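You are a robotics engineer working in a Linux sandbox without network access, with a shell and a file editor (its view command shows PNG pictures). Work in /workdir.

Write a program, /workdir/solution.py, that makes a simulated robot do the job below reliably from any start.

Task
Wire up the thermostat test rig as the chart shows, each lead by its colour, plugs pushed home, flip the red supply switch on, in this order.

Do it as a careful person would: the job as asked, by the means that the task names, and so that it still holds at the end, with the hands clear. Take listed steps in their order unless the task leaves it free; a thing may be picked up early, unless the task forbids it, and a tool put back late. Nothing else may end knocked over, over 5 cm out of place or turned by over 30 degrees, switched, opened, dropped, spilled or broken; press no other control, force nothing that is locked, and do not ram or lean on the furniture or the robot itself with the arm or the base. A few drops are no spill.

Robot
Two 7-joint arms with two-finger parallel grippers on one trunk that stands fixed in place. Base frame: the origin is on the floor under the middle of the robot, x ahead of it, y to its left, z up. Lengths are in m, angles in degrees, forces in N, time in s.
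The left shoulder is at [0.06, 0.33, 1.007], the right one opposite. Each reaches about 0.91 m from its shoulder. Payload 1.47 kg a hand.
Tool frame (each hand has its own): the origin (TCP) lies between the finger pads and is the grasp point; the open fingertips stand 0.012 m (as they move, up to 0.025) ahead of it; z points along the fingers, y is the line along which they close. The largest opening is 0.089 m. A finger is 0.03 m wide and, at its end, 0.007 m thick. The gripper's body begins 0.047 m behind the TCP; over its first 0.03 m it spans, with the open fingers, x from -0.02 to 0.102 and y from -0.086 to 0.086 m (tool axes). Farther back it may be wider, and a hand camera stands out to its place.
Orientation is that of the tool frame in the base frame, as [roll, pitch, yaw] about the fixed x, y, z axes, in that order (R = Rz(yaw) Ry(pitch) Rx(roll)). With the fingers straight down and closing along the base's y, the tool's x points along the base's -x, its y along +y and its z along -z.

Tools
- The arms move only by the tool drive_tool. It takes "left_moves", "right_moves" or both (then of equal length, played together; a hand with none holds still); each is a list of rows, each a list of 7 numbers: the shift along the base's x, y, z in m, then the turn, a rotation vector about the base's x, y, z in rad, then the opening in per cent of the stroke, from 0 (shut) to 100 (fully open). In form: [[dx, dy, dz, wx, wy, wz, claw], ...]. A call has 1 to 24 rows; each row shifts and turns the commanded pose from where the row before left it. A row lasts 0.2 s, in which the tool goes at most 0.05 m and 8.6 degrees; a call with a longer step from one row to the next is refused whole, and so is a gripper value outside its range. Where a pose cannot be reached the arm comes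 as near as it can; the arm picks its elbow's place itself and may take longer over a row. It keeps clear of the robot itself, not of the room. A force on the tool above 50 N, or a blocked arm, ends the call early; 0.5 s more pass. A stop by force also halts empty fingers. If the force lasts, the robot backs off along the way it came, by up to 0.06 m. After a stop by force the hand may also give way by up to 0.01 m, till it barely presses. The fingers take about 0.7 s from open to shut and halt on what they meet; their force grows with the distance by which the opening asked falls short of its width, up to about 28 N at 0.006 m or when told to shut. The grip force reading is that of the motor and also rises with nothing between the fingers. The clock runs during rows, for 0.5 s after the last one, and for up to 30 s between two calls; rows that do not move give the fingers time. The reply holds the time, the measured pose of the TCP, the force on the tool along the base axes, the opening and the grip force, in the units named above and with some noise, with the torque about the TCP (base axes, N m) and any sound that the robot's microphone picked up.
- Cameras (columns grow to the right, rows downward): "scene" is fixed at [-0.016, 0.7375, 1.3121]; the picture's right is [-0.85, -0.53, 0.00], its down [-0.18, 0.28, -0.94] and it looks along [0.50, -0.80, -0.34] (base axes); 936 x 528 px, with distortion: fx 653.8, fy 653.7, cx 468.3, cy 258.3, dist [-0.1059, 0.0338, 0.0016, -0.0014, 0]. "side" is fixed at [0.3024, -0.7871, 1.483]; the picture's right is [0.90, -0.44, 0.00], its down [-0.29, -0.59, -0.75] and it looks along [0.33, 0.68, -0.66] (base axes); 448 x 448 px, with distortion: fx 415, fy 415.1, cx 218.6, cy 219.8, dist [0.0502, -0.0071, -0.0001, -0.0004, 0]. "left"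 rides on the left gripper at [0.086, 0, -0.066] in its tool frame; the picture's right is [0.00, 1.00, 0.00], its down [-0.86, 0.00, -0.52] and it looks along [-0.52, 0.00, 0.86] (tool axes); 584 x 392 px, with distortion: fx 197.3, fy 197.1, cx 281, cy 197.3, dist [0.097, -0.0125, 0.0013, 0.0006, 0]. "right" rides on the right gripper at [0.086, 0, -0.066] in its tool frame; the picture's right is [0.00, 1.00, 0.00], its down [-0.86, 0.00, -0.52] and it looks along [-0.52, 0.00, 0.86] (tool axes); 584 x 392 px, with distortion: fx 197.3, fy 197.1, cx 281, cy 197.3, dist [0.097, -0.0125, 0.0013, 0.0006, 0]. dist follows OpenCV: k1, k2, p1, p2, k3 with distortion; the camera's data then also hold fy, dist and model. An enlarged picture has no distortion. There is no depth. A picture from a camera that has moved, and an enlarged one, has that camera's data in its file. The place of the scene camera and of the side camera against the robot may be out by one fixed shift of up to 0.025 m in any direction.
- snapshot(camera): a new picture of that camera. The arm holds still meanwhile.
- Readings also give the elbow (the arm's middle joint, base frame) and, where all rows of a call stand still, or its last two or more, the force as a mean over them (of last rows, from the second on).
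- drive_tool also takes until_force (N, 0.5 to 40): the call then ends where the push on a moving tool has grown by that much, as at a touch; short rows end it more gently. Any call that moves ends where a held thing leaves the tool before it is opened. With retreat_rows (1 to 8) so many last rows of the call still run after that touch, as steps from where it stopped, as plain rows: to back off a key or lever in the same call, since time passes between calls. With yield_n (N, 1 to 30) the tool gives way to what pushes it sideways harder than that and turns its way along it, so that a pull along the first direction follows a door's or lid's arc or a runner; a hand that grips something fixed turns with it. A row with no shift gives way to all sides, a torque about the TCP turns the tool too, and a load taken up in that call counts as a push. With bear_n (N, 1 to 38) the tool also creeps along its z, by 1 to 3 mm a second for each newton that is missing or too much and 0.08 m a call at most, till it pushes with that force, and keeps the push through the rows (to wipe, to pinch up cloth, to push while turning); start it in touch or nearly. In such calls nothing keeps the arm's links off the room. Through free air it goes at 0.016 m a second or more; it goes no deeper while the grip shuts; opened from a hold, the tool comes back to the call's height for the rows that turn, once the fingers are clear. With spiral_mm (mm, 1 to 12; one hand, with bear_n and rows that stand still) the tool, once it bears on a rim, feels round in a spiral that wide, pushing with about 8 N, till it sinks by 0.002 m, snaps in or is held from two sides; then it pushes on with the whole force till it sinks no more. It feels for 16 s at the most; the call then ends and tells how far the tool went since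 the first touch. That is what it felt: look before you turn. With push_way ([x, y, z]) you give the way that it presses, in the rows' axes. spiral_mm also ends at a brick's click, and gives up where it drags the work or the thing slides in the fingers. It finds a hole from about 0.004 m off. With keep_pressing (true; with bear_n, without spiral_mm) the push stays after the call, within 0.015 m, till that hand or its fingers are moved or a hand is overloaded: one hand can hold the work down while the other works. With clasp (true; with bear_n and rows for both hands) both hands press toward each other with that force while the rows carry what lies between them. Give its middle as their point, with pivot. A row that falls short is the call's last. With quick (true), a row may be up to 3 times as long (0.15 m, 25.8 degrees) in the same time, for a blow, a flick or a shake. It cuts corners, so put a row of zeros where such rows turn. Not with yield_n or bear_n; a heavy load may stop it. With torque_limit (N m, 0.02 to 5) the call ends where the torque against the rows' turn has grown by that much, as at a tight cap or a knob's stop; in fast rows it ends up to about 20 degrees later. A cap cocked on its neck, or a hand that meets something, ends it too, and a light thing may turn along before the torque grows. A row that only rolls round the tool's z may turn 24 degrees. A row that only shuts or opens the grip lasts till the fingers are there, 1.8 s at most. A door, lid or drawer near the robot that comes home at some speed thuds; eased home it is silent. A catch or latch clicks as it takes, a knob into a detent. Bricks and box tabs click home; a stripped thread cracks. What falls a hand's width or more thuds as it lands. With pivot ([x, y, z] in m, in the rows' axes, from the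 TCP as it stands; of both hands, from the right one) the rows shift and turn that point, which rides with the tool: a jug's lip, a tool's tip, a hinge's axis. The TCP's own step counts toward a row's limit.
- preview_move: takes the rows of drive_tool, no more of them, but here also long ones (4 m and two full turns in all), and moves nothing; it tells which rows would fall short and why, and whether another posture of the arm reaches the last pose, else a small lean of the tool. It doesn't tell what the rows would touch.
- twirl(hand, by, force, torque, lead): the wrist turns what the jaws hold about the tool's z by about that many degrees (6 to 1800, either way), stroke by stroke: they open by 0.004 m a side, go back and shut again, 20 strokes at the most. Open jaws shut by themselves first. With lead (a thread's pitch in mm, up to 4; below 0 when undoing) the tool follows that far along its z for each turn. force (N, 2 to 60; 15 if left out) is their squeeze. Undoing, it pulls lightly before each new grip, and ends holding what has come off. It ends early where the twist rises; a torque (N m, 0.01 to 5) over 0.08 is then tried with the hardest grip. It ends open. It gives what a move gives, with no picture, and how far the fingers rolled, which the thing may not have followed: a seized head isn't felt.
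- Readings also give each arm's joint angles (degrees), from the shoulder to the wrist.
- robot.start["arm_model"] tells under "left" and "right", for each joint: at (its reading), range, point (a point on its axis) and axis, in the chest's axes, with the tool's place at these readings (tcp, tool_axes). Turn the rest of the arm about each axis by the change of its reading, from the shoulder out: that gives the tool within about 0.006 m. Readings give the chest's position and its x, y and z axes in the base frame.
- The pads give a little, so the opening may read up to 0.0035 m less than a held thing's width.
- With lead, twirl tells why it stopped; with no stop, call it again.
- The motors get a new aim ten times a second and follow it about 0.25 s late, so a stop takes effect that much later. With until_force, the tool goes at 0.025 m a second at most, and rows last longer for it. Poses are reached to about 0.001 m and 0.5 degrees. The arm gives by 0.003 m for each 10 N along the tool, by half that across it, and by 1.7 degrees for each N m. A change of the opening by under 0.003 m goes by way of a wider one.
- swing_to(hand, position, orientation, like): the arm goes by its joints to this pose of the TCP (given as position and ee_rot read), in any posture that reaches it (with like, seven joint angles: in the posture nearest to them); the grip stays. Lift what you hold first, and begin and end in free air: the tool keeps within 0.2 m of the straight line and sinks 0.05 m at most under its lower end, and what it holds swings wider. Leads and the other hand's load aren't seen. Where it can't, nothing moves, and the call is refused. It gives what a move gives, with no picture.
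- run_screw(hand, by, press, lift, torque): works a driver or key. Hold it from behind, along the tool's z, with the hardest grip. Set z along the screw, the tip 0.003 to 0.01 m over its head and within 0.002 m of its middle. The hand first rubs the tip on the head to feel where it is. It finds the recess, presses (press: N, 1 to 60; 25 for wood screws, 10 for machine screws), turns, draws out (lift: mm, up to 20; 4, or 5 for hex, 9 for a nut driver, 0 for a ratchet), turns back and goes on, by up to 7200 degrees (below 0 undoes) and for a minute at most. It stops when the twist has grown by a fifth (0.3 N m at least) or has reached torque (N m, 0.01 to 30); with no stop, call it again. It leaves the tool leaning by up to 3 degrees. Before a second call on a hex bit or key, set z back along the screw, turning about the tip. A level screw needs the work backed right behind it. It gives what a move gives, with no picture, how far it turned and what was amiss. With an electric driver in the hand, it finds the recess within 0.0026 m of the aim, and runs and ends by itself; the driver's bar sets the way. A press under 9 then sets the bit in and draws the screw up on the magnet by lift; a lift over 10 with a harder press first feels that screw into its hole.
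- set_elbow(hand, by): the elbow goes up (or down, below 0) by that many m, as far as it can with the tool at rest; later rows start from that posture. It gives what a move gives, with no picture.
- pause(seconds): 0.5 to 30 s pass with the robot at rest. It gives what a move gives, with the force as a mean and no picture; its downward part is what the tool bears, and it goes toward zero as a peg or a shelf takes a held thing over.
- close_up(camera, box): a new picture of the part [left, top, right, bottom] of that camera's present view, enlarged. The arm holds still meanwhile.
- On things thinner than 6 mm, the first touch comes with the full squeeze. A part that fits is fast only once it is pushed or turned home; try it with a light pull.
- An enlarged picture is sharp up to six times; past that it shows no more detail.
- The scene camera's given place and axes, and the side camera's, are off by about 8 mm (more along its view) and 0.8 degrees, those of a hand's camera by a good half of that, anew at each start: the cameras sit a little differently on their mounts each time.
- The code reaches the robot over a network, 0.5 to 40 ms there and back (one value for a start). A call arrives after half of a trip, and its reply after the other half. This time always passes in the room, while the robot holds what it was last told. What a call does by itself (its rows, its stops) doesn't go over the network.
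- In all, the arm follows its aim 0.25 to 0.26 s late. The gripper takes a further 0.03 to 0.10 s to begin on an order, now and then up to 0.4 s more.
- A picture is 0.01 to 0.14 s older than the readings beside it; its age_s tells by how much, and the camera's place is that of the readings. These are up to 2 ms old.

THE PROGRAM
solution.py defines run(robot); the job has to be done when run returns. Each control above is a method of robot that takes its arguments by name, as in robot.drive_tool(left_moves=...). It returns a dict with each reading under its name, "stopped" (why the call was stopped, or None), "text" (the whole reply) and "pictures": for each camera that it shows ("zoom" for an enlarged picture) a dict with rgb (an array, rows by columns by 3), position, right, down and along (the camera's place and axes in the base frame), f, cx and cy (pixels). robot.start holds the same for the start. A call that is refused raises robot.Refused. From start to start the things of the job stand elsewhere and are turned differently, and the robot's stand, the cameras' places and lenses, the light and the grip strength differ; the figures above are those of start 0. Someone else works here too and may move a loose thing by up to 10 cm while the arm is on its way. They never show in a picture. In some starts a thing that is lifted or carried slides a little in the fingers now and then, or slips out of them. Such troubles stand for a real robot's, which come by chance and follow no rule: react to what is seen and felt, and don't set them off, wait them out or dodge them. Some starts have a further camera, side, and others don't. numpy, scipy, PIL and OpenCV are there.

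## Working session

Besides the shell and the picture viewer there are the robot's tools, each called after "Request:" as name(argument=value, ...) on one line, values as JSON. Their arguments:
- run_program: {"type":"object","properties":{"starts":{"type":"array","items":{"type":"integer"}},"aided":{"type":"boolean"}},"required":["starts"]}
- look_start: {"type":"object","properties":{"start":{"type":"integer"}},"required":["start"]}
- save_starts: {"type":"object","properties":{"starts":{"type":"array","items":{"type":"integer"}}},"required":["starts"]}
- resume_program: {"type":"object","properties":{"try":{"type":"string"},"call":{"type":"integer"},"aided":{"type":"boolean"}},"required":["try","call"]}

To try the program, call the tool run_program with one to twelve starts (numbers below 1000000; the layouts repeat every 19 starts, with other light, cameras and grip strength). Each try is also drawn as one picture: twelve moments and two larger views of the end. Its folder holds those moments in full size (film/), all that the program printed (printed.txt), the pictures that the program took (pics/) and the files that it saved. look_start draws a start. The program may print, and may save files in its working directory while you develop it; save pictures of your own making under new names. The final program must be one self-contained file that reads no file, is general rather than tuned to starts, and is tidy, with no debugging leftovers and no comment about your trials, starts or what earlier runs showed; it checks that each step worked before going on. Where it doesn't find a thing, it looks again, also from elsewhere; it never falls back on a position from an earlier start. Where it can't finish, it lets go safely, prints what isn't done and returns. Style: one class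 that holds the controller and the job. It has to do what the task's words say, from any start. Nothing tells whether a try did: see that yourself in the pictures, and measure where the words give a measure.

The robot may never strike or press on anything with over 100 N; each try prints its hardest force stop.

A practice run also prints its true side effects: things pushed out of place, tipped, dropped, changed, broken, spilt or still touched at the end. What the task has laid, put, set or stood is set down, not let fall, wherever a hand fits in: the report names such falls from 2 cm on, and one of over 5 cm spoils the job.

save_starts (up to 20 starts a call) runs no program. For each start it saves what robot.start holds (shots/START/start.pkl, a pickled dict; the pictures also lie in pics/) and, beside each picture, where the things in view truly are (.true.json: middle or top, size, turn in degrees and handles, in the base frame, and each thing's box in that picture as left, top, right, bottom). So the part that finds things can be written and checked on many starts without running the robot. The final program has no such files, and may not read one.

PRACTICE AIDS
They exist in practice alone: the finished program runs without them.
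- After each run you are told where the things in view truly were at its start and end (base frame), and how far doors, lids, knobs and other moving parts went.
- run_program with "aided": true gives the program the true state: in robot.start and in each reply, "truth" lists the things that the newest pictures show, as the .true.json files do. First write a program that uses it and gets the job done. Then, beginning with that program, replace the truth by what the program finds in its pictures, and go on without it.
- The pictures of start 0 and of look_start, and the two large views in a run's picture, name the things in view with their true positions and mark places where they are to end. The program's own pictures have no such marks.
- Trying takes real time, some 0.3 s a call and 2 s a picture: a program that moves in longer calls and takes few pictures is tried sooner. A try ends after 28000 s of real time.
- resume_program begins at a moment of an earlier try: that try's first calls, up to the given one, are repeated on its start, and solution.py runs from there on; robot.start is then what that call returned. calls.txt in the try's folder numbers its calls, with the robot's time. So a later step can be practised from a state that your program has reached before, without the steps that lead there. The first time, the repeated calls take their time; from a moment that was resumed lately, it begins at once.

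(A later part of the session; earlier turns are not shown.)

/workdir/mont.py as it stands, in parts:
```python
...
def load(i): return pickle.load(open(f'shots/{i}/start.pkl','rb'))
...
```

View /workdir/view/scene_0.png

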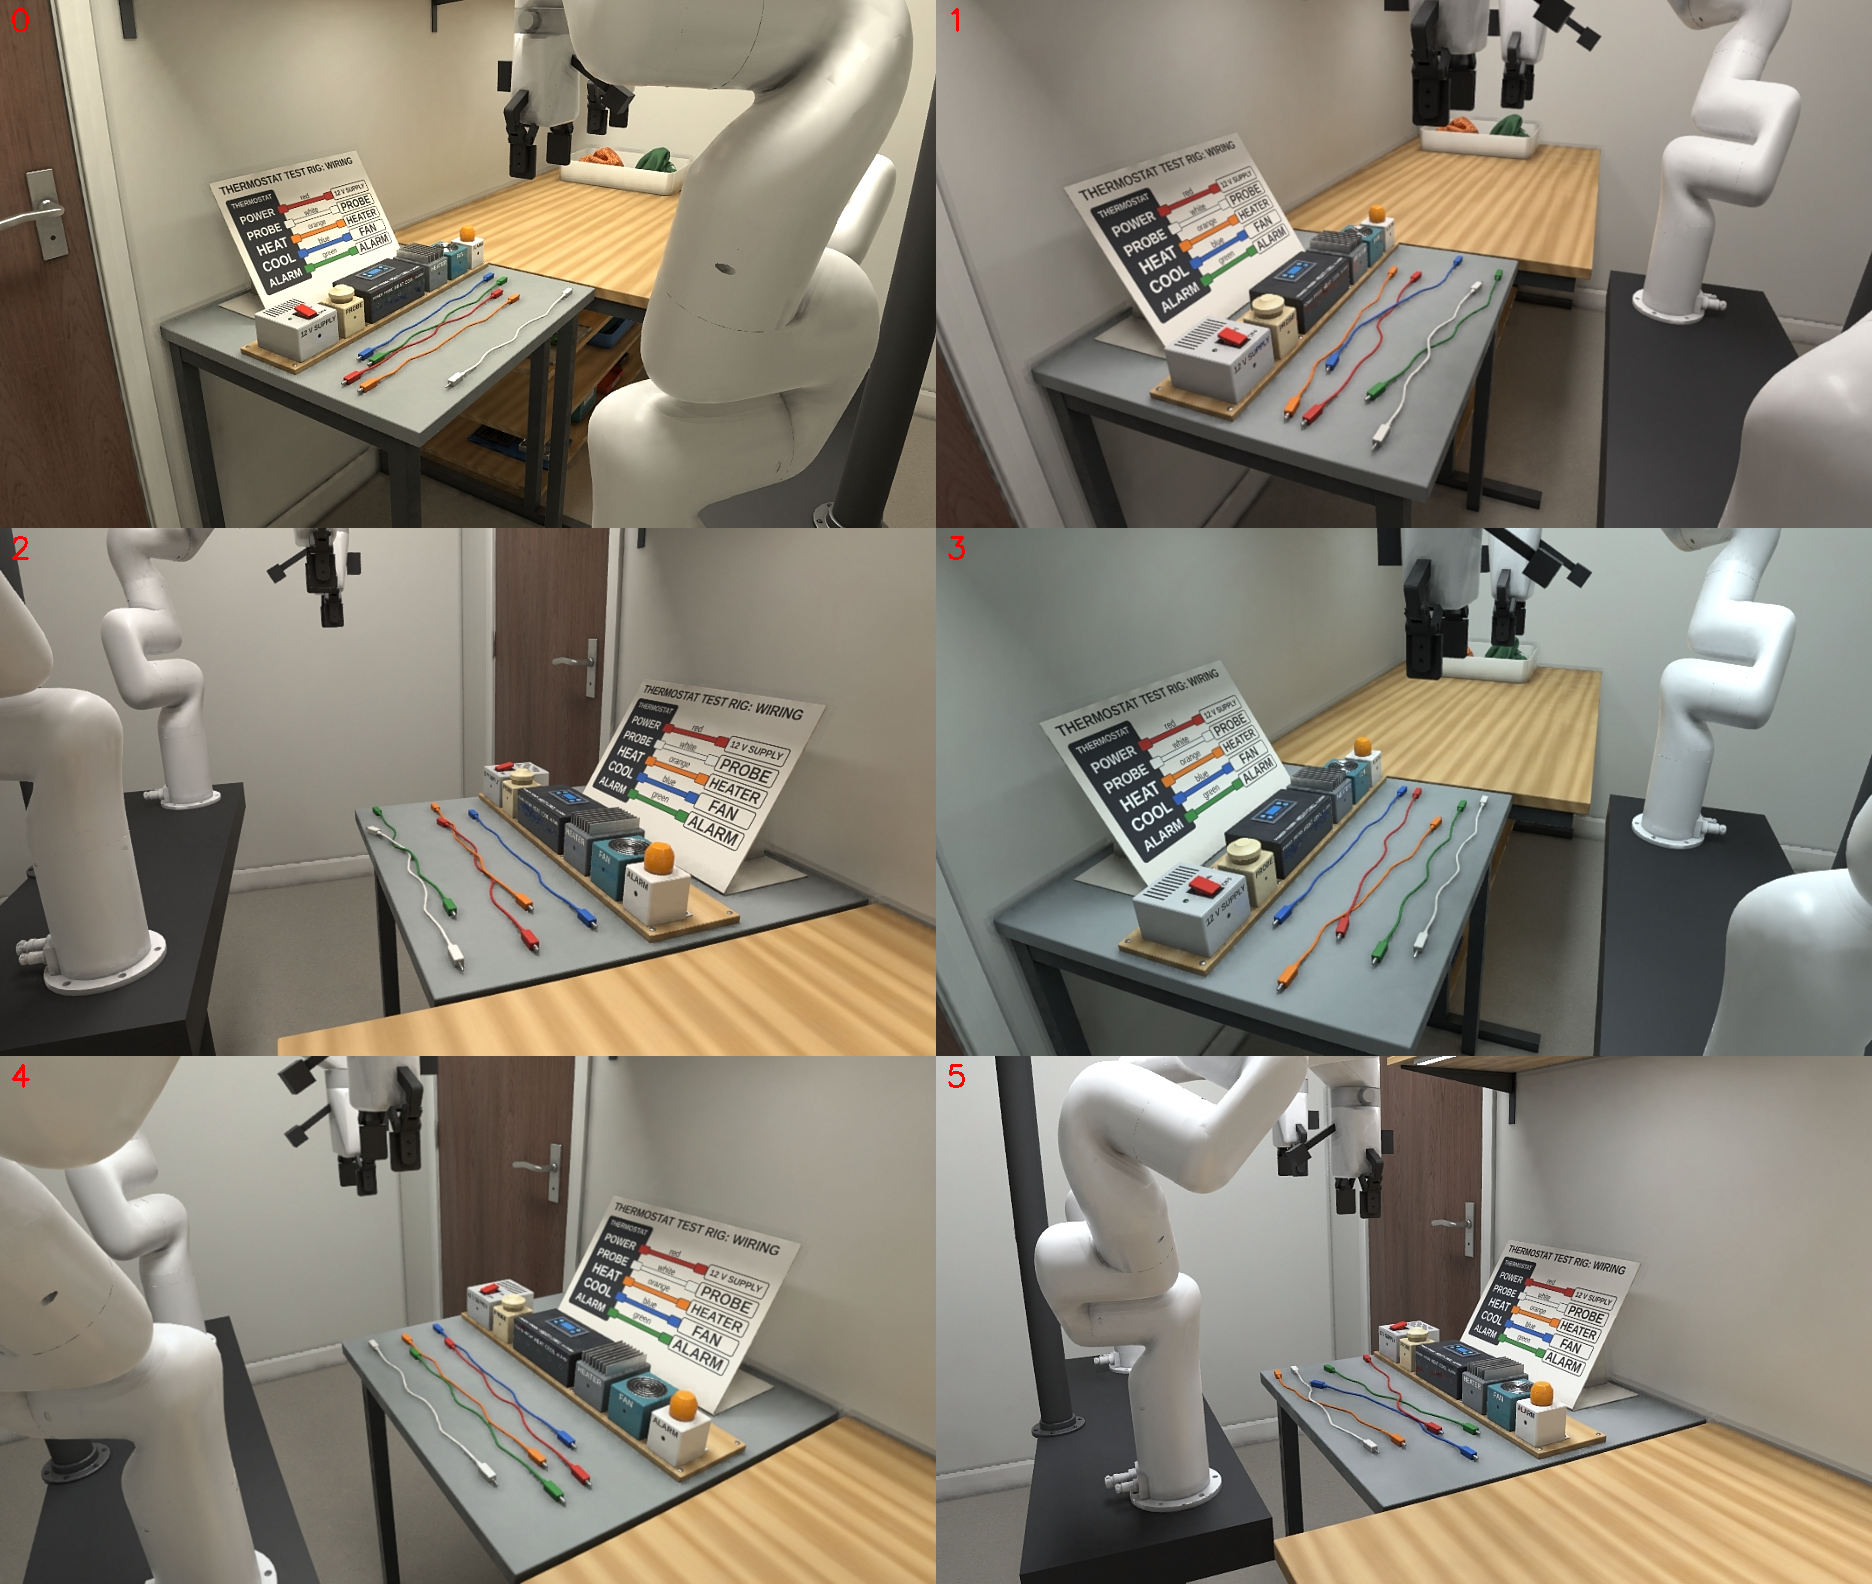

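View /workdir/view/scene_6.png

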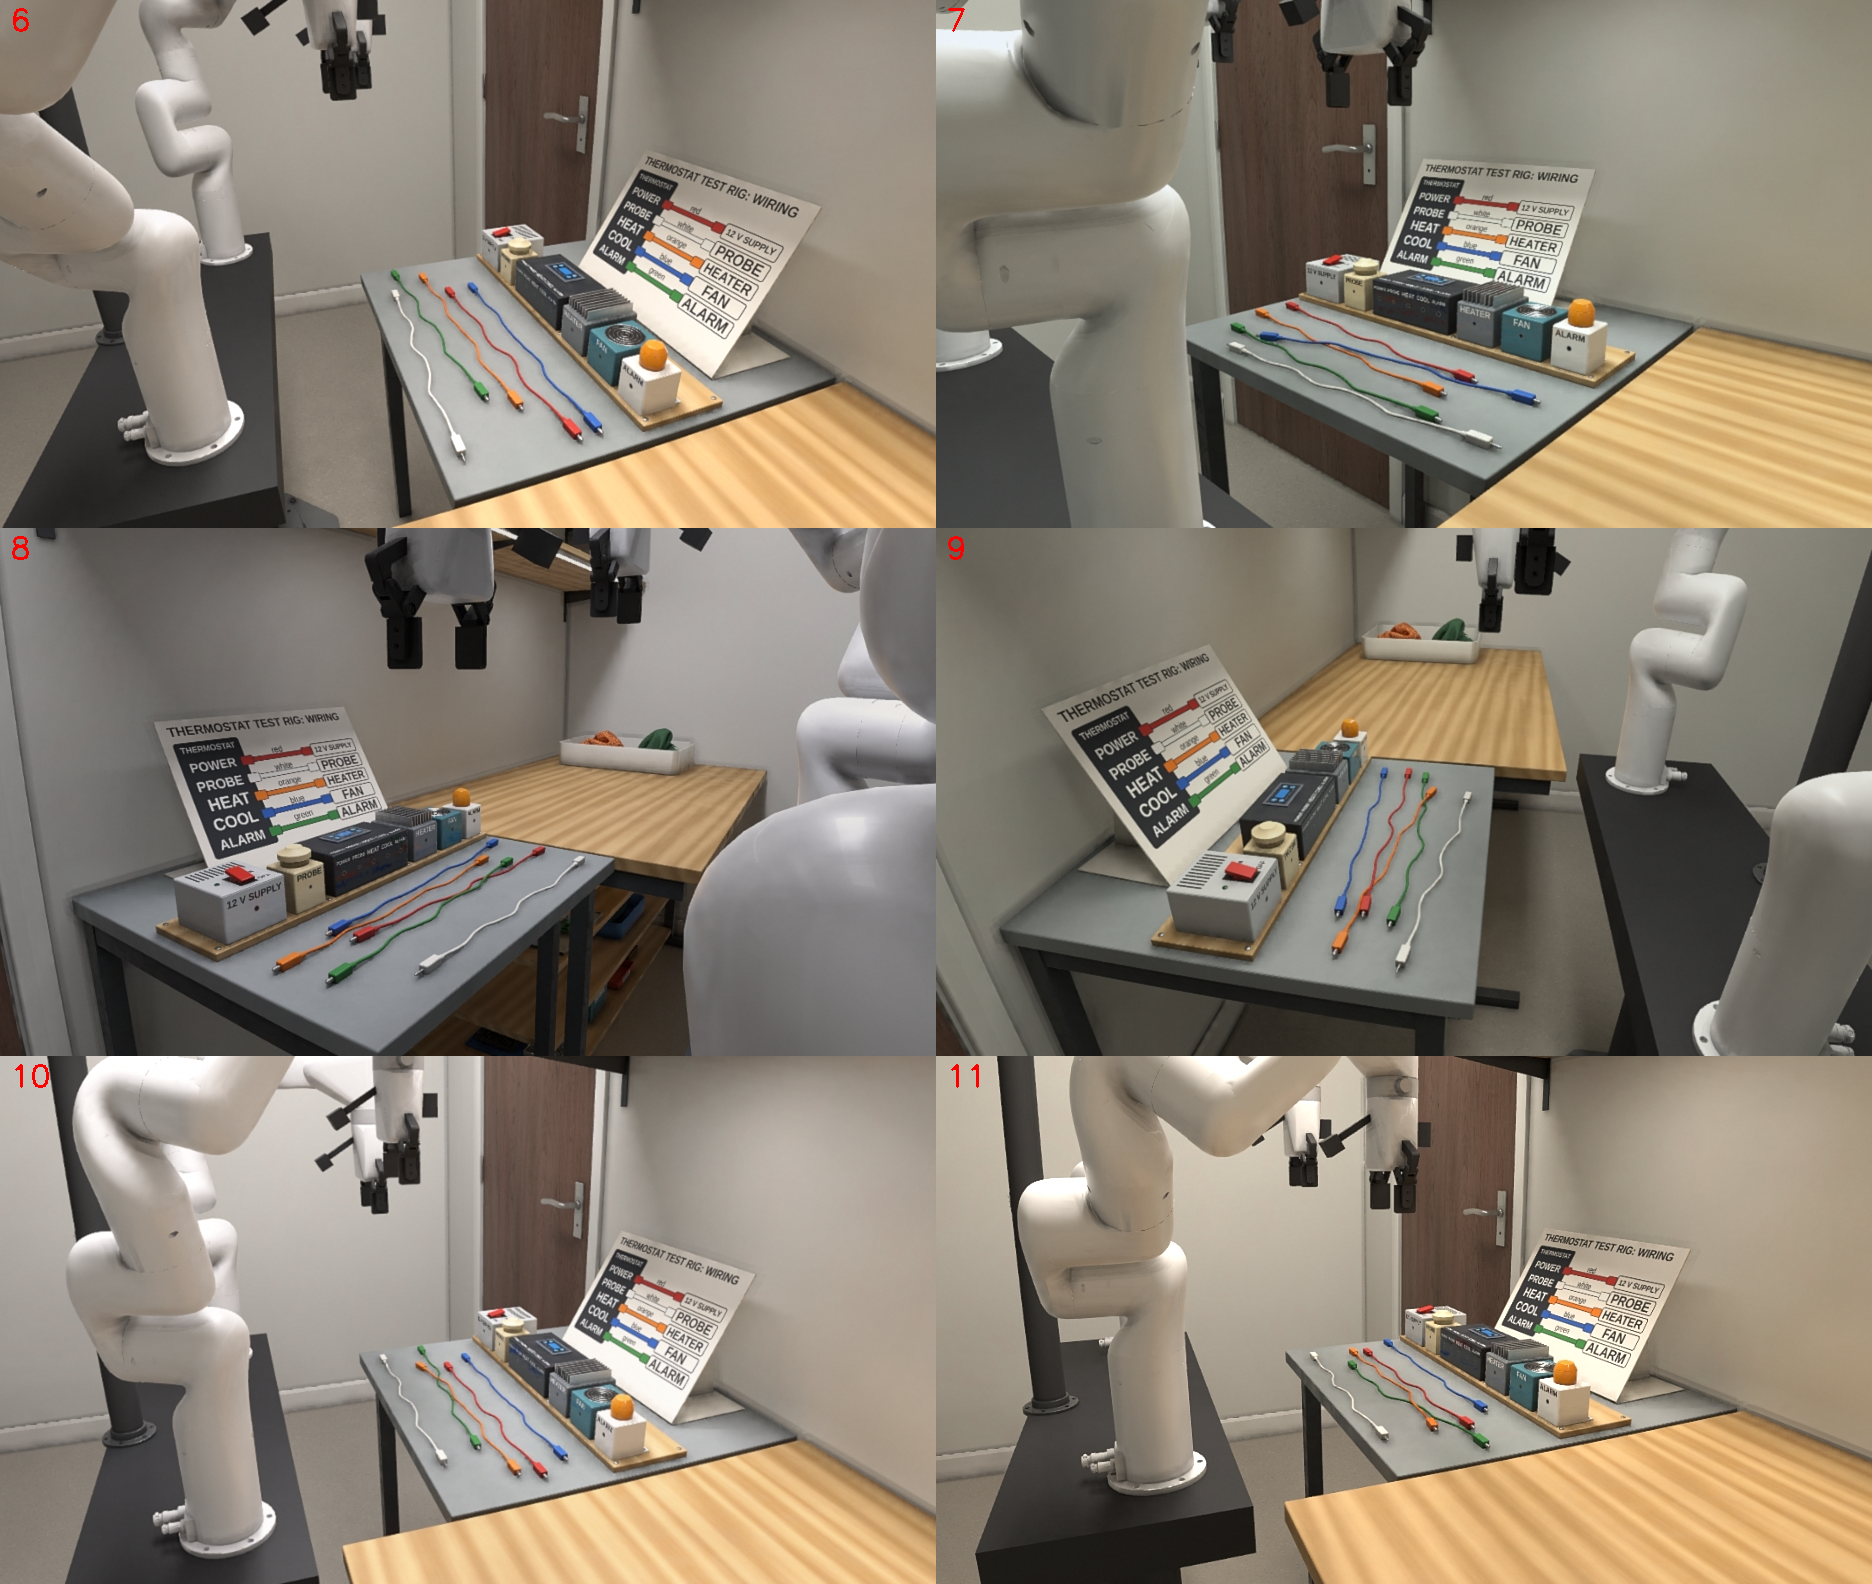

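View /workdir/view/scene_12.png

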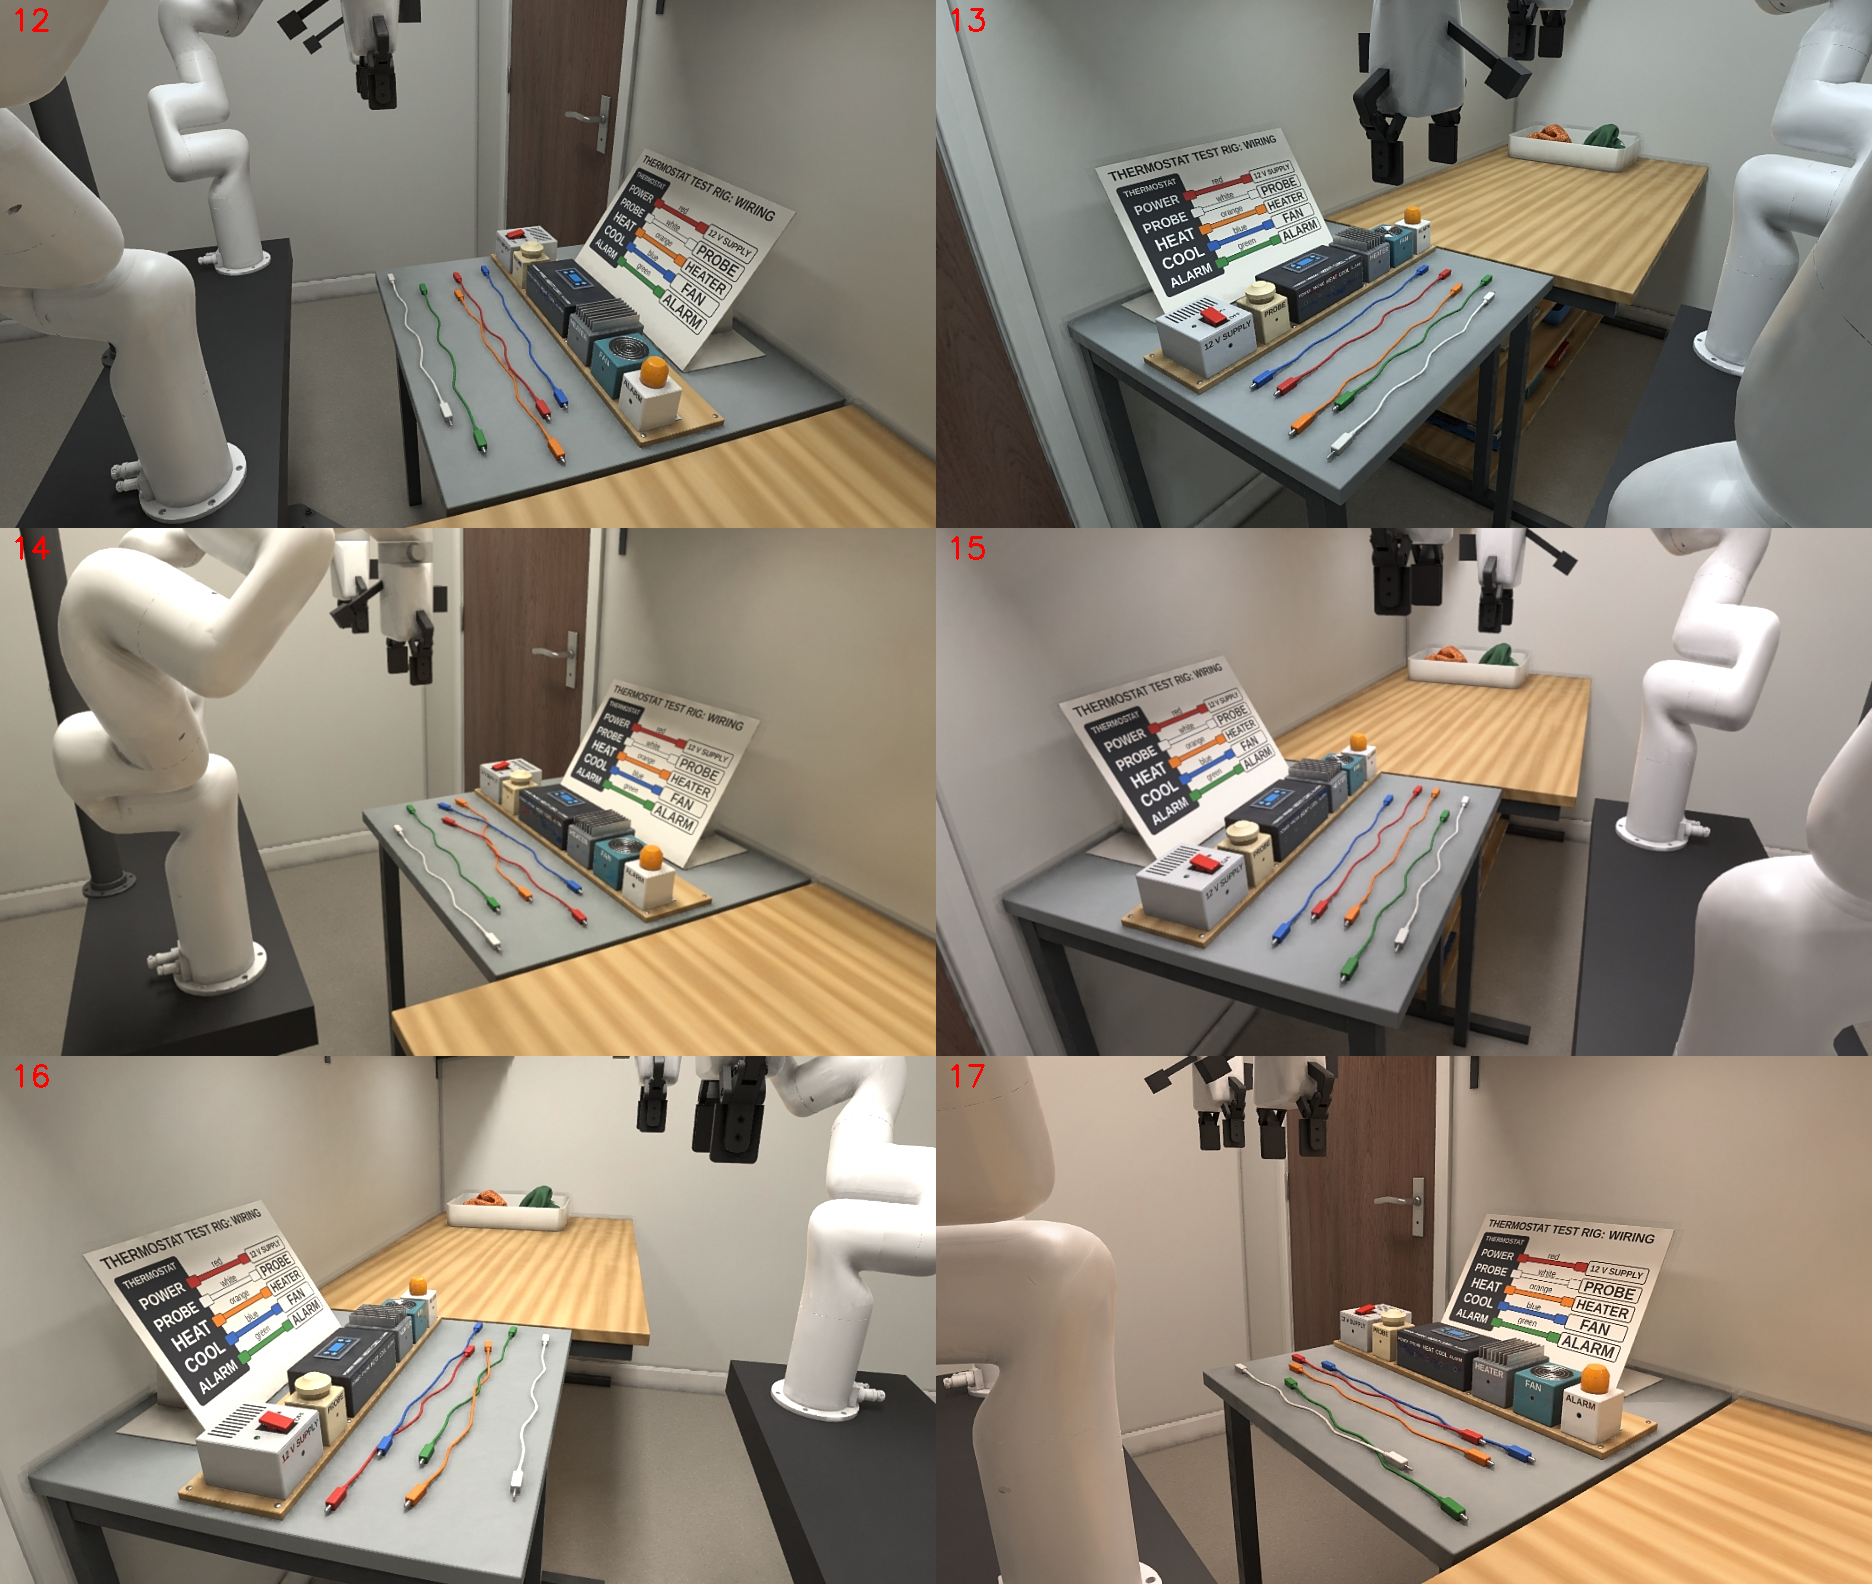

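```bash
cd /workdir; python3 -c "
import json
for i in range(19):
    T={}
    for c in ('scene','side','left','right'):
        for t in json.load(open(f'shots/{i}/pics/000_{c}.true.json'))['things']:
            T[(t['name'],tuple(t['centre']))]=t
    sw=[t for t in T.values() if 'switch' in t['name']]
    print(i,[(t['centre'],t['axis'],t['now']) for t in sw], set(t['name'] for t in T.values() if 'plug' not in t['name'] and 'lead' not in t['name']))
    for col in ('red','white','orange','blue','green'):
        print('   ',col,[(t['centre'],t['yaw'],t['tilt']) for t in sorted(T.values(),key=lambda t:-t['centre'][1]) if t['name']==col+' plug'])
"
```

```text
0 [([0.759, 0.028, 0.825], [0.0, 1.0, 0.0], -12.0)] {'red supply switch'}
    red [([0.634, 0.055, 0.746], 93.0, 90), ([0.616, -0.386, 0.746], 111.0, 90)]
    white [([0.489, -0.033, 0.746], 104.0, 90), ([0.491, -0.477, 0.746], 96.0, 90)]
    orange [([0.596, 0.058, 0.746], 123.0, 90), ([0.573, -0.382, 0.746], 107.0, 90)]
    blue [([0.67, -0.021, 0.746], 117.0, 90), ([0.682, -0.461, 0.746], 116.0, 90)]
    green [([0.641, -0.017, 0.746], 110.0, 90), ([0.644, -0.457, 0.746], 99.0, 90)]
1 [([0.659, 0.128, 0.825], [0.0, 1.0, 0.0], -12.0)] {'red supply switch'}
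    red [([0.531, 0.15, 0.746], 104.0, 90), ([0.535, -0.287, 0.746], 115.0, 90)]
    white [([0.432, 0.158, 0.746], 83.0, 90), ([0.41, -0.284, 0.746], 78.0, 90)]
    orange [([0.564, 0.146, 0.746], 129.0, 90), ([0.587, -0.293, 0.746], 115.0, 90)]
    blue [([0.56, 0.034, 0.746], 9.0, 90), ([0.475, -0.391, 0.746], 134.0, 90)]
    green [([0.472, 0.076, 0.746], 123.0, 90), ([0.381, -0.352, 0.746], 83.0, 90)]
2 [([0.709, 0.078, 0.825], [0.0, 1.0, 0.0], -12.0)] {'red supply switch'}
    red [([0.553, -0.001, 0.747], 102.0, 89), ([0.539, -0.437, 0.746], 100.0, 90)]
    white [([0.42, -0.005, 0.747], 113.0, 87), ([0.446, -0.443, 0.746], 166.0, 90)]
    orange [([0.563, 0.093, 0.746], 123.0, 90), ([0.571, -0.346, 0.746], 98.0, 90)]
    blue [([0.624, 0.027, 0.746], 116.0, 90), ([0.629, -0.413, 0.746], 115.0, 90)]
    green [([0.445, 0.11, 0.746], 178.0, 90), ([0.472, -0.327, 0.746], 4.0, 90)]
3 [([0.659, 0.178, 0.825], [0.0, 1.0, 0.0], -12.0)] {'red supply switch'}
    red [([0.503, 0.107, 0.747], 99.0, 89), ([0.539, -0.332, 0.746], -33.0, 90)]
    white [([0.394, 0.105, 0.746], 105.0, 90), ([0.403, -0.34, 0.746], 97.0, 90)]
    orange [([0.527, 0.214, 0.746], 129.0, 90), ([0.467, -0.22, 0.746], 92.0, 90)]
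    blue [([0.594, 0.109, 0.746], 113.0, 90), ([0.571, -0.331, 0.746], 111.0, 90)]
    green [([0.438, 0.136, 0.746], 110.0, 90), ([0.439, -0.305, 0.746], 99.0, 90)]
4 [([0.659, 0.128, 0.825], [0.0, 1.0, 0.0], -12.0)] {'red supply switch'}
    red [([0.54, 0.081, 0.746], 160.0, 90), ([0.517, -0.359, 0.746], 111.0, 90)]
    white [([0.404, 0.149, 0.746], 104.0, 90), ([0.41, -0.296, 0.746], 96.0, 90)]
    orange [([0.473, 0.141, 0.746], 127.0, 90), ([0.487, -0.299, 0.746], 112.0, 90)]
    blue [([0.55, 0.155, 0.746], 70.0, 90), ([0.549, -0.285, 0.746], 113.0, 90)]
    green [([0.462, 0.074, 0.746], 110.0, 90), ([0.467, -0.367, 0.746], 99.0, 90)]
5 [([0.609, 0.078, 0.825], [0.0, 1.0, 0.0], -12.0)] {'red supply switch'}
    red [([0.546, 0.117, 0.746], 86.0, 90), ([0.486, -0.314, 0.747], 99.0, 89)]
    white [([0.371, 0.112, 0.746], -2.0, 90), ([0.361, -0.33, 0.746], 159.0, 90)]
    orange [([0.33, 0.1, 0.746], 126.0, 90), ([0.41, -0.328, 0.746], 132.0, 90)]
    blue [([0.385, -0.002, 0.746], 119.0, 90), ([0.487, -0.422, 0.746], 115.0, 90)]
    green [([0.442, 0.085, 0.746], 125.0, 90), ([0.54, -0.343, 0.746], 74.0, 90)]
6 [([0.659, 0.028, 0.825], [0.0, 1.0, 0.0], -12.0)] {'red supply switch'}
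    red [([0.509, -0.06, 0.746], 99.0, 90), ([0.537, -0.499, 0.746], 117.0, 90)]
    white [([0.404, -0.033, 0.746], 101.0, 90), ([0.385, -0.477, 0.746], 93.0, 90)]
    orange [([0.477, 0.024, 0.746], 128.0, 90), ([0.492, -0.416, 0.746], 112.0, 90)]
    blue [([0.56, -0.058, 0.746], 117.0, 90), ([0.569, -0.498, 0.746], 115.0, 90)]
    green [([0.424, 0.059, 0.746], 113.0, 90), ([0.453, -0.38, 0.746], 102.0, 90)]
7 [([0.659, 0.128, 0.825], [0.0, 1.0, 0.0], -12.0)] {'red supply switch'}
    red [([0.575, 0.151, 0.746], 93.0, 90), ([0.532, -0.288, 0.746], 146.0, 90)]
    white [([0.381, 0.037, 0.746], 107.0, 90), ([0.406, -0.407, 0.746], 99.0, 90)]
    orange [([0.511, 0.156, 0.746], 125.0, 90), ([0.473, -0.282, 0.746], 107.0, 90)]
    blue [([0.446, 0.043, 0.746], 123.0, 90), ([0.531, -0.384, 0.746], 54.0, 90)]
    green [([0.435, 0.117, 0.746], 110.0, 90), ([0.413, -0.323, 0.746], 96.0, 90)]
8 [([0.709, 0.078, 0.825], [0.0, 1.0, 0.0], -12.0)] {'red supply switch'}
    red [([0.573, -0.004, 0.746], 103.0, 90), ([0.536, -0.443, 0.746], 107.0, 90)]
    white [([0.454, 0.015, 0.746], 103.0, 90), ([0.449, -0.43, 0.746], 95.0, 90)]
    orange [([0.596, 0.1, 0.746], 126.0, 90), ([0.599, -0.34, 0.746], 111.0, 90)]
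    blue [([0.614, 0.001, 0.746], 118.0, 90), ([0.635, -0.439, 0.746], 117.0, 90)]
    green [([0.527, 0.084, 0.746], 99.0, 90), ([0.556, -0.355, 0.747], 93.0, 88)]
9 [([0.659, 0.228, 0.825], [0.0, 1.0, 0.0], -12.0)] {'red supply switch'}
    red [([0.515, 0.169, 0.747], 93.0, 88), ([0.532, -0.271, 0.746], 162.0, 90)]
    white [([0.446, 0.258, 0.746], 97.0, 90), ([0.402, -0.185, 0.746], 90.0, 90)]
    orange [([0.529, 0.246, 0.746], -161.0, 90), ([0.473, -0.191, 0.746], 76.0, 90)]
    blue [([0.548, 0.175, 0.746], 120.0, 90), ([0.582, -0.264, 0.746], 118.0, 90)]
    green [([0.473, 0.183, 0.746], 130.0, 90), ([0.494, -0.257, 0.746], 84.0, 90)]
10 [([0.659, 0.178, 0.825], [0.0, 1.0, 0.0], -12.0)] {'red supply switch'}
    red [([0.516, 0.097, 0.746], 95.0, 90), ([0.519, -0.343, 0.746], 114.0, 90)]
    white [([0.395, 0.189, 0.746], 103.0, 90), ([0.388, -0.256, 0.746], 95.0, 90)]
    orange [([0.461, 0.116, 0.747], 103.0, 88), ([0.484, -0.322, 0.746], 154.0, 90)]
    blue [([0.568, 0.132, 0.746], 116.0, 90), ([0.572, -0.308, 0.746], 114.0, 90)]
    green [([0.489, 0.211, 0.746], 94.0, 90), ([0.456, -0.228, 0.746], 90.0, 90)]
11 [([0.659, 0.128, 0.825], [0.0, 1.0, 0.0], -12.0)] {'red supply switch'}
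    red [([0.513, 0.106, 0.746], 99.0, 90), ([0.521, -0.334, 0.746], 115.0, 90)]
    white [([0.397, 0.121, 0.746], 102.0, 90), ([0.382, -0.324, 0.746], 94.0, 90)]
    orange [([0.485, 0.119, 0.746], 68.0, 90), ([0.467, -0.319, 0.746], 130.0, 90)]
    blue [([0.583, 0.163, 0.746], 115.0, 90), ([0.577, -0.277, 0.746], 113.0, 90)]
    green [([0.452, 0.029, 0.746], 118.0, 90), ([0.506, -0.404, 0.746], 120.0, 90)]
12 [([0.659, 0.128, 0.825], [0.0, 1.0, 0.0], -12.0)] {'red supply switch'}
    red [([0.521, 0.111, 0.746], 96.0, 90), ([0.529, -0.33, 0.746], 114.0, 90)]
    white [([0.383, 0.147, 0.746], 105.0, 90), ([0.394, -0.298, 0.746], 97.0, 90)]
    orange [([0.503, 0.033, 0.746], 127.0, 90), ([0.514, -0.407, 0.746], 112.0, 90)]
    blue [([0.589, 0.125, 0.746], 112.0, 90), ([0.564, -0.315, 0.746], 111.0, 90)]
    green [([0.44, 0.079, 0.746], 107.0, 90), ([0.424, -0.362, 0.746], 96.0, 90)]
13 [([0.709, 0.128, 0.825], [0.0, 1.0, 0.0], -12.0)] {'red supply switch'}
    red [([0.583, 0.115, 0.746], 96.0, 90), ([0.588, -0.326, 0.746], 114.0, 90)]
    white [([0.445, 0.161, 0.746], 107.0, 90), ([0.469, -0.283, 0.746], 99.0, 90)]
    orange [([0.51, 0.16, 0.746], 129.0, 90), ([0.536, -0.28, 0.746], 114.0, 90)]
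    blue [([0.624, 0.123, 0.746], 117.0, 90), ([0.637, -0.318, 0.746], 116.0, 90)]
    green [([0.496, 0.093, 0.746], 111.0, 90), ([0.506, -0.347, 0.746], 100.0, 90)]
14 [([0.709, 0.078, 0.825], [0.0, 1.0, 0.0], -12.0)] {'red supply switch'}
    red [([0.549, 0.003, 0.746], 120.0, 90), ([0.587, -0.43, 0.746], -176.0, 90)]
    white [([0.439, 0.009, 0.746], 103.0, 90), ([0.434, -0.436, 0.746], 95.0, 90)]
    orange [([0.616, 0.091, 0.746], 43.0, 90), ([0.545, -0.332, 0.746], 168.0, 90)]
    blue [([0.573, 0.084, 0.746], 140.0, 90), ([0.633, -0.346, 0.746], 126.0, 90)]
    green [([0.5, 0.102, 0.746], 107.0, 90), ([0.482, -0.338, 0.746], 96.0, 90)]
15 [([0.659, 0.128, 0.825], [0.0, 1.0, 0.0], -12.0)] {'red supply switch'}
    red [([0.521, 0.073, 0.746], 95.0, 90), ([0.518, -0.367, 0.746], 113.0, 90)]
    white [([0.391, 0.097, 0.746], 106.0, 90), ([0.412, -0.348, 0.746], 98.0, 90)]
    orange [([0.472, 0.071, 0.746], 127.0, 90), ([0.479, -0.37, 0.746], 111.0, 90)]
    blue [([0.544, 0.137, 0.746], 118.0, 90), ([0.559, -0.303, 0.746], 116.0, 90)]
    green [([0.432, 0.169, 0.746], 110.0, 90), ([0.433, -0.271, 0.746], 99.0, 90)]
16 [([0.759, 0.028, 0.825], [0.0, 1.0, 0.0], -12.0)] {'red supply switch'}
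    red [([0.68, 0.05, 0.746], 5.0, 90), ([0.63, -0.387, 0.746], 178.0, 90)]
    white [([0.483, -0.027, 0.746], 106.0, 90), ([0.5, -0.472, 0.746], 98.0, 90)]
    orange [([0.593, 0.021, 0.746], 138.0, 90), ([0.601, -0.415, 0.747], 102.0, 88)]
    blue [([0.666, -0.065, 0.746], 92.0, 89), ([0.64, -0.504, 0.746], 121.0, 90)]
    green [([0.606, -0.061, 0.746], 170.0, 90), ([0.569, -0.497, 0.746], 133.0, 90)]
17 [([0.659, 0.128, 0.825], [0.0, 1.0, 0.0], -12.0)] {'red supply switch'}
    red [([0.519, 0.148, 0.746], 98.0, 90), ([0.537, -0.292, 0.746], 90.0, 90)]
    white [([0.408, 0.16, 0.746], 151.0, 90), ([0.418, -0.285, 0.746], 92.0, 89)]
    orange [([0.488, 0.102, 0.746], 128.0, 90), ([0.503, -0.339, 0.746], 112.0, 90)]
    blue [([0.541, 0.077, 0.746], 116.0, 90), ([0.55, -0.364, 0.746], 117.0, 90)]
    green [([0.444, 0.037, 0.746], 45.0, 90), ([0.4, -0.401, 0.746], 15.0, 90)]
18 [([0.659, 0.228, 0.825], [0.0, 1.0, 0.0], -12.0)] {'red supply switch'}
    red [([0.526, 0.15, 0.747], 90.0, 89), ([0.516, -0.29, 0.746], 32.0, 90)]
    white [([0.406, 0.219, 0.746], 102.0, 90), ([0.396, -0.226, 0.746], 94.0, 90)]
    orange [([0.542, 0.246, 0.746], 119.0, 90), ([0.489, -0.191, 0.746], 74.0, 90)]
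    blue [([0.593, 0.24, 0.746], 113.0, 90), ([0.576, -0.2, 0.746], 112.0, 90)]
    green [([0.452, 0.189, 0.746], 109.0, 90), ([0.449, -0.252, 0.746], 98.0, 90)]
```

```bash
cd /workdir; cat > base.py <<'E'
import numpy as np, cv2, pickle, time
from scipy.spatial.transform import Rotation as Rot
DOWN = np.diag([-1.0, 1.0, -1.0])
def rz(a): return Rot.from_euler('z', a, degrees=True).as_matrix()
def ry(a): return Rot.from_euler('y', a, degrees=True).as_matrix()
def rx(a): return Rot.from_euler('x', a, degrees=True).as_matrix()
class B:
    def __init__(s, robot):
        s.r = robot; s.last = robot.start; s.n = 0; s.cmd = {}; s.claw = {}
        for h in ('left', 'right'):
            s.cmd[h] = s.pose(h); s.claw[h] = 100 if s.last[h+'_grip_width']>0.08 else 0
    def pose(s, h):
        return np.array(s.last[h + '_position']), Rot.from_euler('xyz', s.last[h + '_ee_rot'], degrees=True).as_matrix()
    def rows(s, h, p, R, claw, step=0.045, astep=8.0):
        p0, R0 = s.cmd[h]
        p = p0 if p is None else np.array(p, float); R = R0 if R is None else R
        d = p - p0; w = Rot.from_matrix(R @ R0.T).as_rotvec()
        n = int(max(1, np.ceil(np.linalg.norm(d) / step), np.ceil(np.degrees(np.linalg.norm(w)) / astep)))
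        s.cmd[h] = (p, R); s.claw[h] = s.claw[h] if claw is None else claw
        return [[*(d / n), *(w / n), s.claw[h]] for _ in range(n)]
    def go(s, h, p=None, R=None, claw=None, step=0.045, still=0, show=True, **kw):
        rows = s.rows(h, p, R, claw, step) + [[0]*6+[s.claw[h]]]*still
        for i in range(0, len(rows), 24):
            s.last = s.r.drive_tool(**{h + '_moves': [[float(v) for v in r] for r in rows[i:i + 24]]}, **kw)
            if s.last['stopped']: break
        if show: s.show(h)
        return s.last
    def show(s,h):
        L=s.last; print(f"t={L['time']} {h} p={L[h+'_position']} r={L[h+'_ee_rot']} F={L[h+'_ft_force']} T={L[h+'_wrist_torque']} w={L[h+'_grip_width']} g={L[h+'_grip_force']} j={L[h+'_joint angles']} stop={L['stopped']}")
    def keep(s, name, pic, h=None):
        d = dict(pic); d['state'] = {k:v for k,v in s.last.items() if k not in ('pictures',)}
        pickle.dump(d, open(f'{name}.pkl', 'wb')); cv2.imwrite(f'{name}.png', pic['rgb'][:, :, ::-1])
    def snap(s, cam, name):
        o = s.r.snapshot(camera=cam); p = o['pictures'][cam]; s.keep(name, p); return p
    def zoom(s, cam, box, name):
        o = s.r.close_up(camera=cam, box=[int(b) for b in box]); p = o['pictures']['zoom']; s.keep(name, p); return p
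def project(pic, P):
    P = np.atleast_2d(P) - pic['position']
    x, y, z = P @ pic['right'], P @ pic['down'], P @ pic['along']
    x, y = x / z, y / z
    if 'dist' in pic and pic['dist'] is not None:
        k1, k2, p1, p2, k3 = pic['dist']; r2 = x * x + y * y; g = 1 + r2 * (k1 + r2 * (k2 + r2 * k3))
        x, y = x * g + 2 * p1 * x * y + p2 * (r2 + 2 * x * x), y * g + p1 * (r2 + 2 * y * y) + 2 * p2 * x * y
    return np.c_[pic['f'] * x + pic['cx'], pic.get('fy', pic['f']) * y + pic['cy']]
def rays(pic, uv):
    uv = np.atleast_2d(np.array(uv, float))
    K = np.array([[pic['f'], 0, pic['cx']], [0, pic.get('fy', pic['f']), pic['cy']], [0, 0, 1]])
    d = pic.get('dist'); d = np.zeros(5) if d is None else np.array(d, float)
    n = cv2.undistortPointsIter(uv[:, None], K, d, None, None, (3, 50, 1e-9))[:, 0]
    return n[:, :1] * pic['right'] + n[:, 1:] * pic['down'] + pic['along']
def hit(pic, uv, axis, val):
    r = rays(pic, uv); t = (val - pic['position'][axis]) / r[:, axis]
    return pic['position'] + r * t[:, None]
E
cat base.py > solution.py; cat >> solution.py <<'E'
def run(robot):
    b = B(robot)
    print([k for k in robot.start], dir(robot))
    b.go('left', [0.35, 0.35, 1.1], DOWN)
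    o=b.go('right', [0.52, -0.1, 1.0], DOWN)
    print(o['text']); print(list(o), list(o['pictures']))
    b.snap('right', 'top')
    z=b.zoom('right', [100, 60, 480, 315], 'topz'); print({k:(v.shape if k=='rgb' else v) for k,v in z.items()})
    for i, y in enumerate([0.13, 0.03, -0.05, -0.1, -0.15, -0.22, -0.3, -0.37]):
        b.go('right', [0.55, y, 0.83], ry(-20) @ DOWN)
        p=b.snap('right', f'front{i}')
        c=project(p,[0.635,y,0.785])[0]
        z=b.zoom('right', [c[0]-90, c[1]-60, c[0]+90, c[1]+60], f'frontz{i}'); print({k:(v.shape if k=='rgb' else v) for k,v in z.items()})
    b.go('right', [0.45, -0.28, 0.82], DOWN)
    p=b.snap('right','plugs')
    for n,P in (('w',[0.41,-0.284,0.746]),('r',[0.535,-0.287,0.746]),('g',[0.381,-0.352,0.746])):
        c=project(p,P)[0]; b.zoom('right', [c[0]-60, c[1]-40, c[0]+60, c[1]+40], 'plug'+n)
    b.snap('scene','scene')
E
```

```text
(no output)
```

Request:
run_program(starts=[1])

```text
start 1: the program ran to its end; ended at 17 s after 34 calls; force stops 0; side effects: none; picture: runs/002_start1/film.png
truly, at the start (base frame, m): red lead middle [0.529, -0.069, 0.743]; red plug middle [0.531, 0.15, 0.746], turned 104.0 degrees; red plug middle [0.535, -0.287, 0.746], turned 115.0 degrees; white lead middle [0.432, -0.064, 0.744]; white plug middle [0.432, 0.158, 0.746], turned 83.0 degrees; white plug middle [0.41, -0.284, 0.746], turned 78.0 degrees; orange lead middle [0.578, -0.073, 0.743]; orange plug middle [0.564, 0.146, 0.746], turned 129.0 degrees; orange plug middle [0.587, -0.293, 0.746], turned 115.0 degrees; blue lead middle [0.525, -0.179, 0.744]; blue plug middle [0.56, 0.034, 0.746], turned 9.0 degrees; blue plug middle [0.475, -0.391, 0.746], turned 134.0 degrees; green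 lead middle [0.413, -0.136, 0.743]; green plug middle [0.472, 0.076, 0.746], turned 123.0 degrees; green plug middle [0.381, -0.352, 0.746], turned 83.0 degrees; red supply switch middle [0.659, 0.128, 0.825], turned to -12.0 degrees (shut -12.0, open 12.0)
truly, at the end (base frame, m): red lead middle [0.529, -0.069, 0.743]; red plug middle [0.531, 0.15, 0.746], turned 104.0 degrees; red plug middle [0.535, -0.287, 0.746], turned 115.0 degrees; white lead middle [0.432, -0.064, 0.744]; white plug middle [0.432, 0.158, 0.746], turned 83.0 degrees; white plug middle [0.41, -0.284, 0.746], turned 78.0 degrees; orange lead middle [0.578, -0.073, 0.743]; orange plug middle [0.564, 0.146, 0.746], turned 129.0 degrees; orange plug middle [0.587, -0.293, 0.746], turned 115.0 degrees; blue lead middle [0.525, -0.179, 0.744]; blue plug middle [0.56, 0.034, 0.746], turned 9.0 degrees; blue plug middle [0.475, -0.391, 0.746], turned 134.0 degrees; green lead middle [0.413, -0.136, 0.743]; green plug middle [0.472, 0.076, 0.746], turned 123.0 degrees; green plug middle [0.381, -0.352, 0.746], turned 83.0 degrees; red supply switch middle [0.659, 0.128, 0.825], turned to -12.0 degrees (shut -12.0, open 12.0)
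truly, parts that move: red supply switch turns from -12 (shut) to 12 (open) degrees: -12 at the start, -12 to -12 on the way, -12 at the end
y([ 7.772e-01, -3.000e-04, -6.293e-01]), 'f': 652.0, 'cx': 295.3, 'cy': 4.8, 'age_s': 0.049, 'rgb': (391, 584, 3)}
t=9.8 right p=[0.5515, -0.0987, 0.8298] r=[179.9, 20.0, 179.8] F=[0.5, 0.2, 0.1] T=[0.01, 0.03, 0.01] w=0.0887 g=0.0 j=[64.3, 20.5, -36.9, 127.9, 6.6, 18.2, -154.8] stop=None
{'position': array([ 0.4478, -0.0998,  0.8617]), 'right': array([0.002 , 1.    , 0.0029]), 'down': array([ 0.6288, -0.0035,  0.7776]), 'along': array([ 7.776e-01,  3.000e-04, -6.288e-01]), 'f': 652.3, 'cx': 292.1, 'cy': 7.8, 'age_s': 0.027, 'rgb': (391, 584, 3)}
t=10.9 right p=[0.5521, -0.1486, 0.8308] r=[179.9, 20.0, 179.9] F=[0.1, -0.7, -0.3] T=[0.01, 0.03, 0.0] w=0.0887 g=0.1 j=[59.3, 16.6, -36.8, 132.7, 5.6, 15.7, -159.8] stop=None
{'position': array([ 0.4483, -0.1498,  0.8625]), 'right': array([0.0021, 1.    , 0.0024]), 'down': array([ 0.6288, -0.0033,  0.7775]), 'along': array([ 7.775e-01, -1.000e-04, -6.288e-01]), 'f': 652.3, 'cx': 292.1, 'cy': 11.0, 'age_s': 0.04, 'rgb': (391, 584, 3)}
t=12.1 right p=[0.5506, -0.2197, 0.8324] r=[179.9, 19.9, 179.8] F=[-0.3, 0.2, -1.1] T=[0.08, -0.01, 0.01] w=0.0887 g=0.1 j=[47.1, 11.4, -32.6, 138.0, 3.3, 13.1, -167.0] stop=None
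{'position': array([ 0.4469, -0.2208,  0.8645]), 'right': array([0.0018, 1.    , 0.0024]), 'down': array([ 0.6292, -0.003 ,  0.7772]), 'along': array([ 7.772e-01,  1.000e-04, -6.292e-01]), 'f': 652.3, 'cx': 288.9, 'cy': 14.1, 'age_s': 0.029, 'rgb': (391, 584, 3)}
t=13.2 right p=[0.5519, -0.3005, 0.831] r=[179.9, 20.0, 179.8] F=[-0.1, -0.4, -0.1] T=[0.06, -0.01, 0.04] w=0.0887 g=0.0 j=[13.7, 8.3, -9.9, 140.6, -0.1, 11.3, -175.5] stop=None
{'position': array([ 0.4482, -0.3009,  0.8627]), 'right': array([0.0017, 1.    , 0.0019]), 'down': array([ 0.6286, -0.0026,  0.7778]), 'along': array([ 7.778e-01, -1.000e-04, -6.286e-01]), 'f': 652.3, 'cx': 288.9, 'cy': 11.0, 'age_s': 0.051, 'rgb': (391, 584, 3)}
t=14.4 right p=[0.5505, -0.3703, 0.8324] r=[180.0, 20.0, 179.8] F=[0.5, -0.6, 0.3] T=[0.04, 0.01, -0.01] w=0.0887 g=0.1 j=[-39.8, 9.5, 33.1, 140.5, -12.1, 12.0, -176.4] stop=None
{'position': array([ 0.4468, -0.371 ,  0.8643]), 'right': array([0.0021, 1.    , 0.0017]), 'down': array([ 0.6287, -0.0026,  0.7776]), 'along': array([ 7.776e-01, -7.000e-04, -6.288e-01]), 'f': 652.3, 'cx': 288.9, 'cy': 14.1, 'age_s': 0.05, 'rgb': (391, 584, 3)}
t=16.4 right p=[0.449, -0.2814, 0.8218] r=[-179.8, 0.2, 179.9] F=[-0.2, -0.1, -0.4] T=[-0.01, -0.03, 0.02] w=0.0887 g=0.0 j=[-34.4, -0.3, 41.6, 144.3, 0.1, 35.8, -172.8] stop=None
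```

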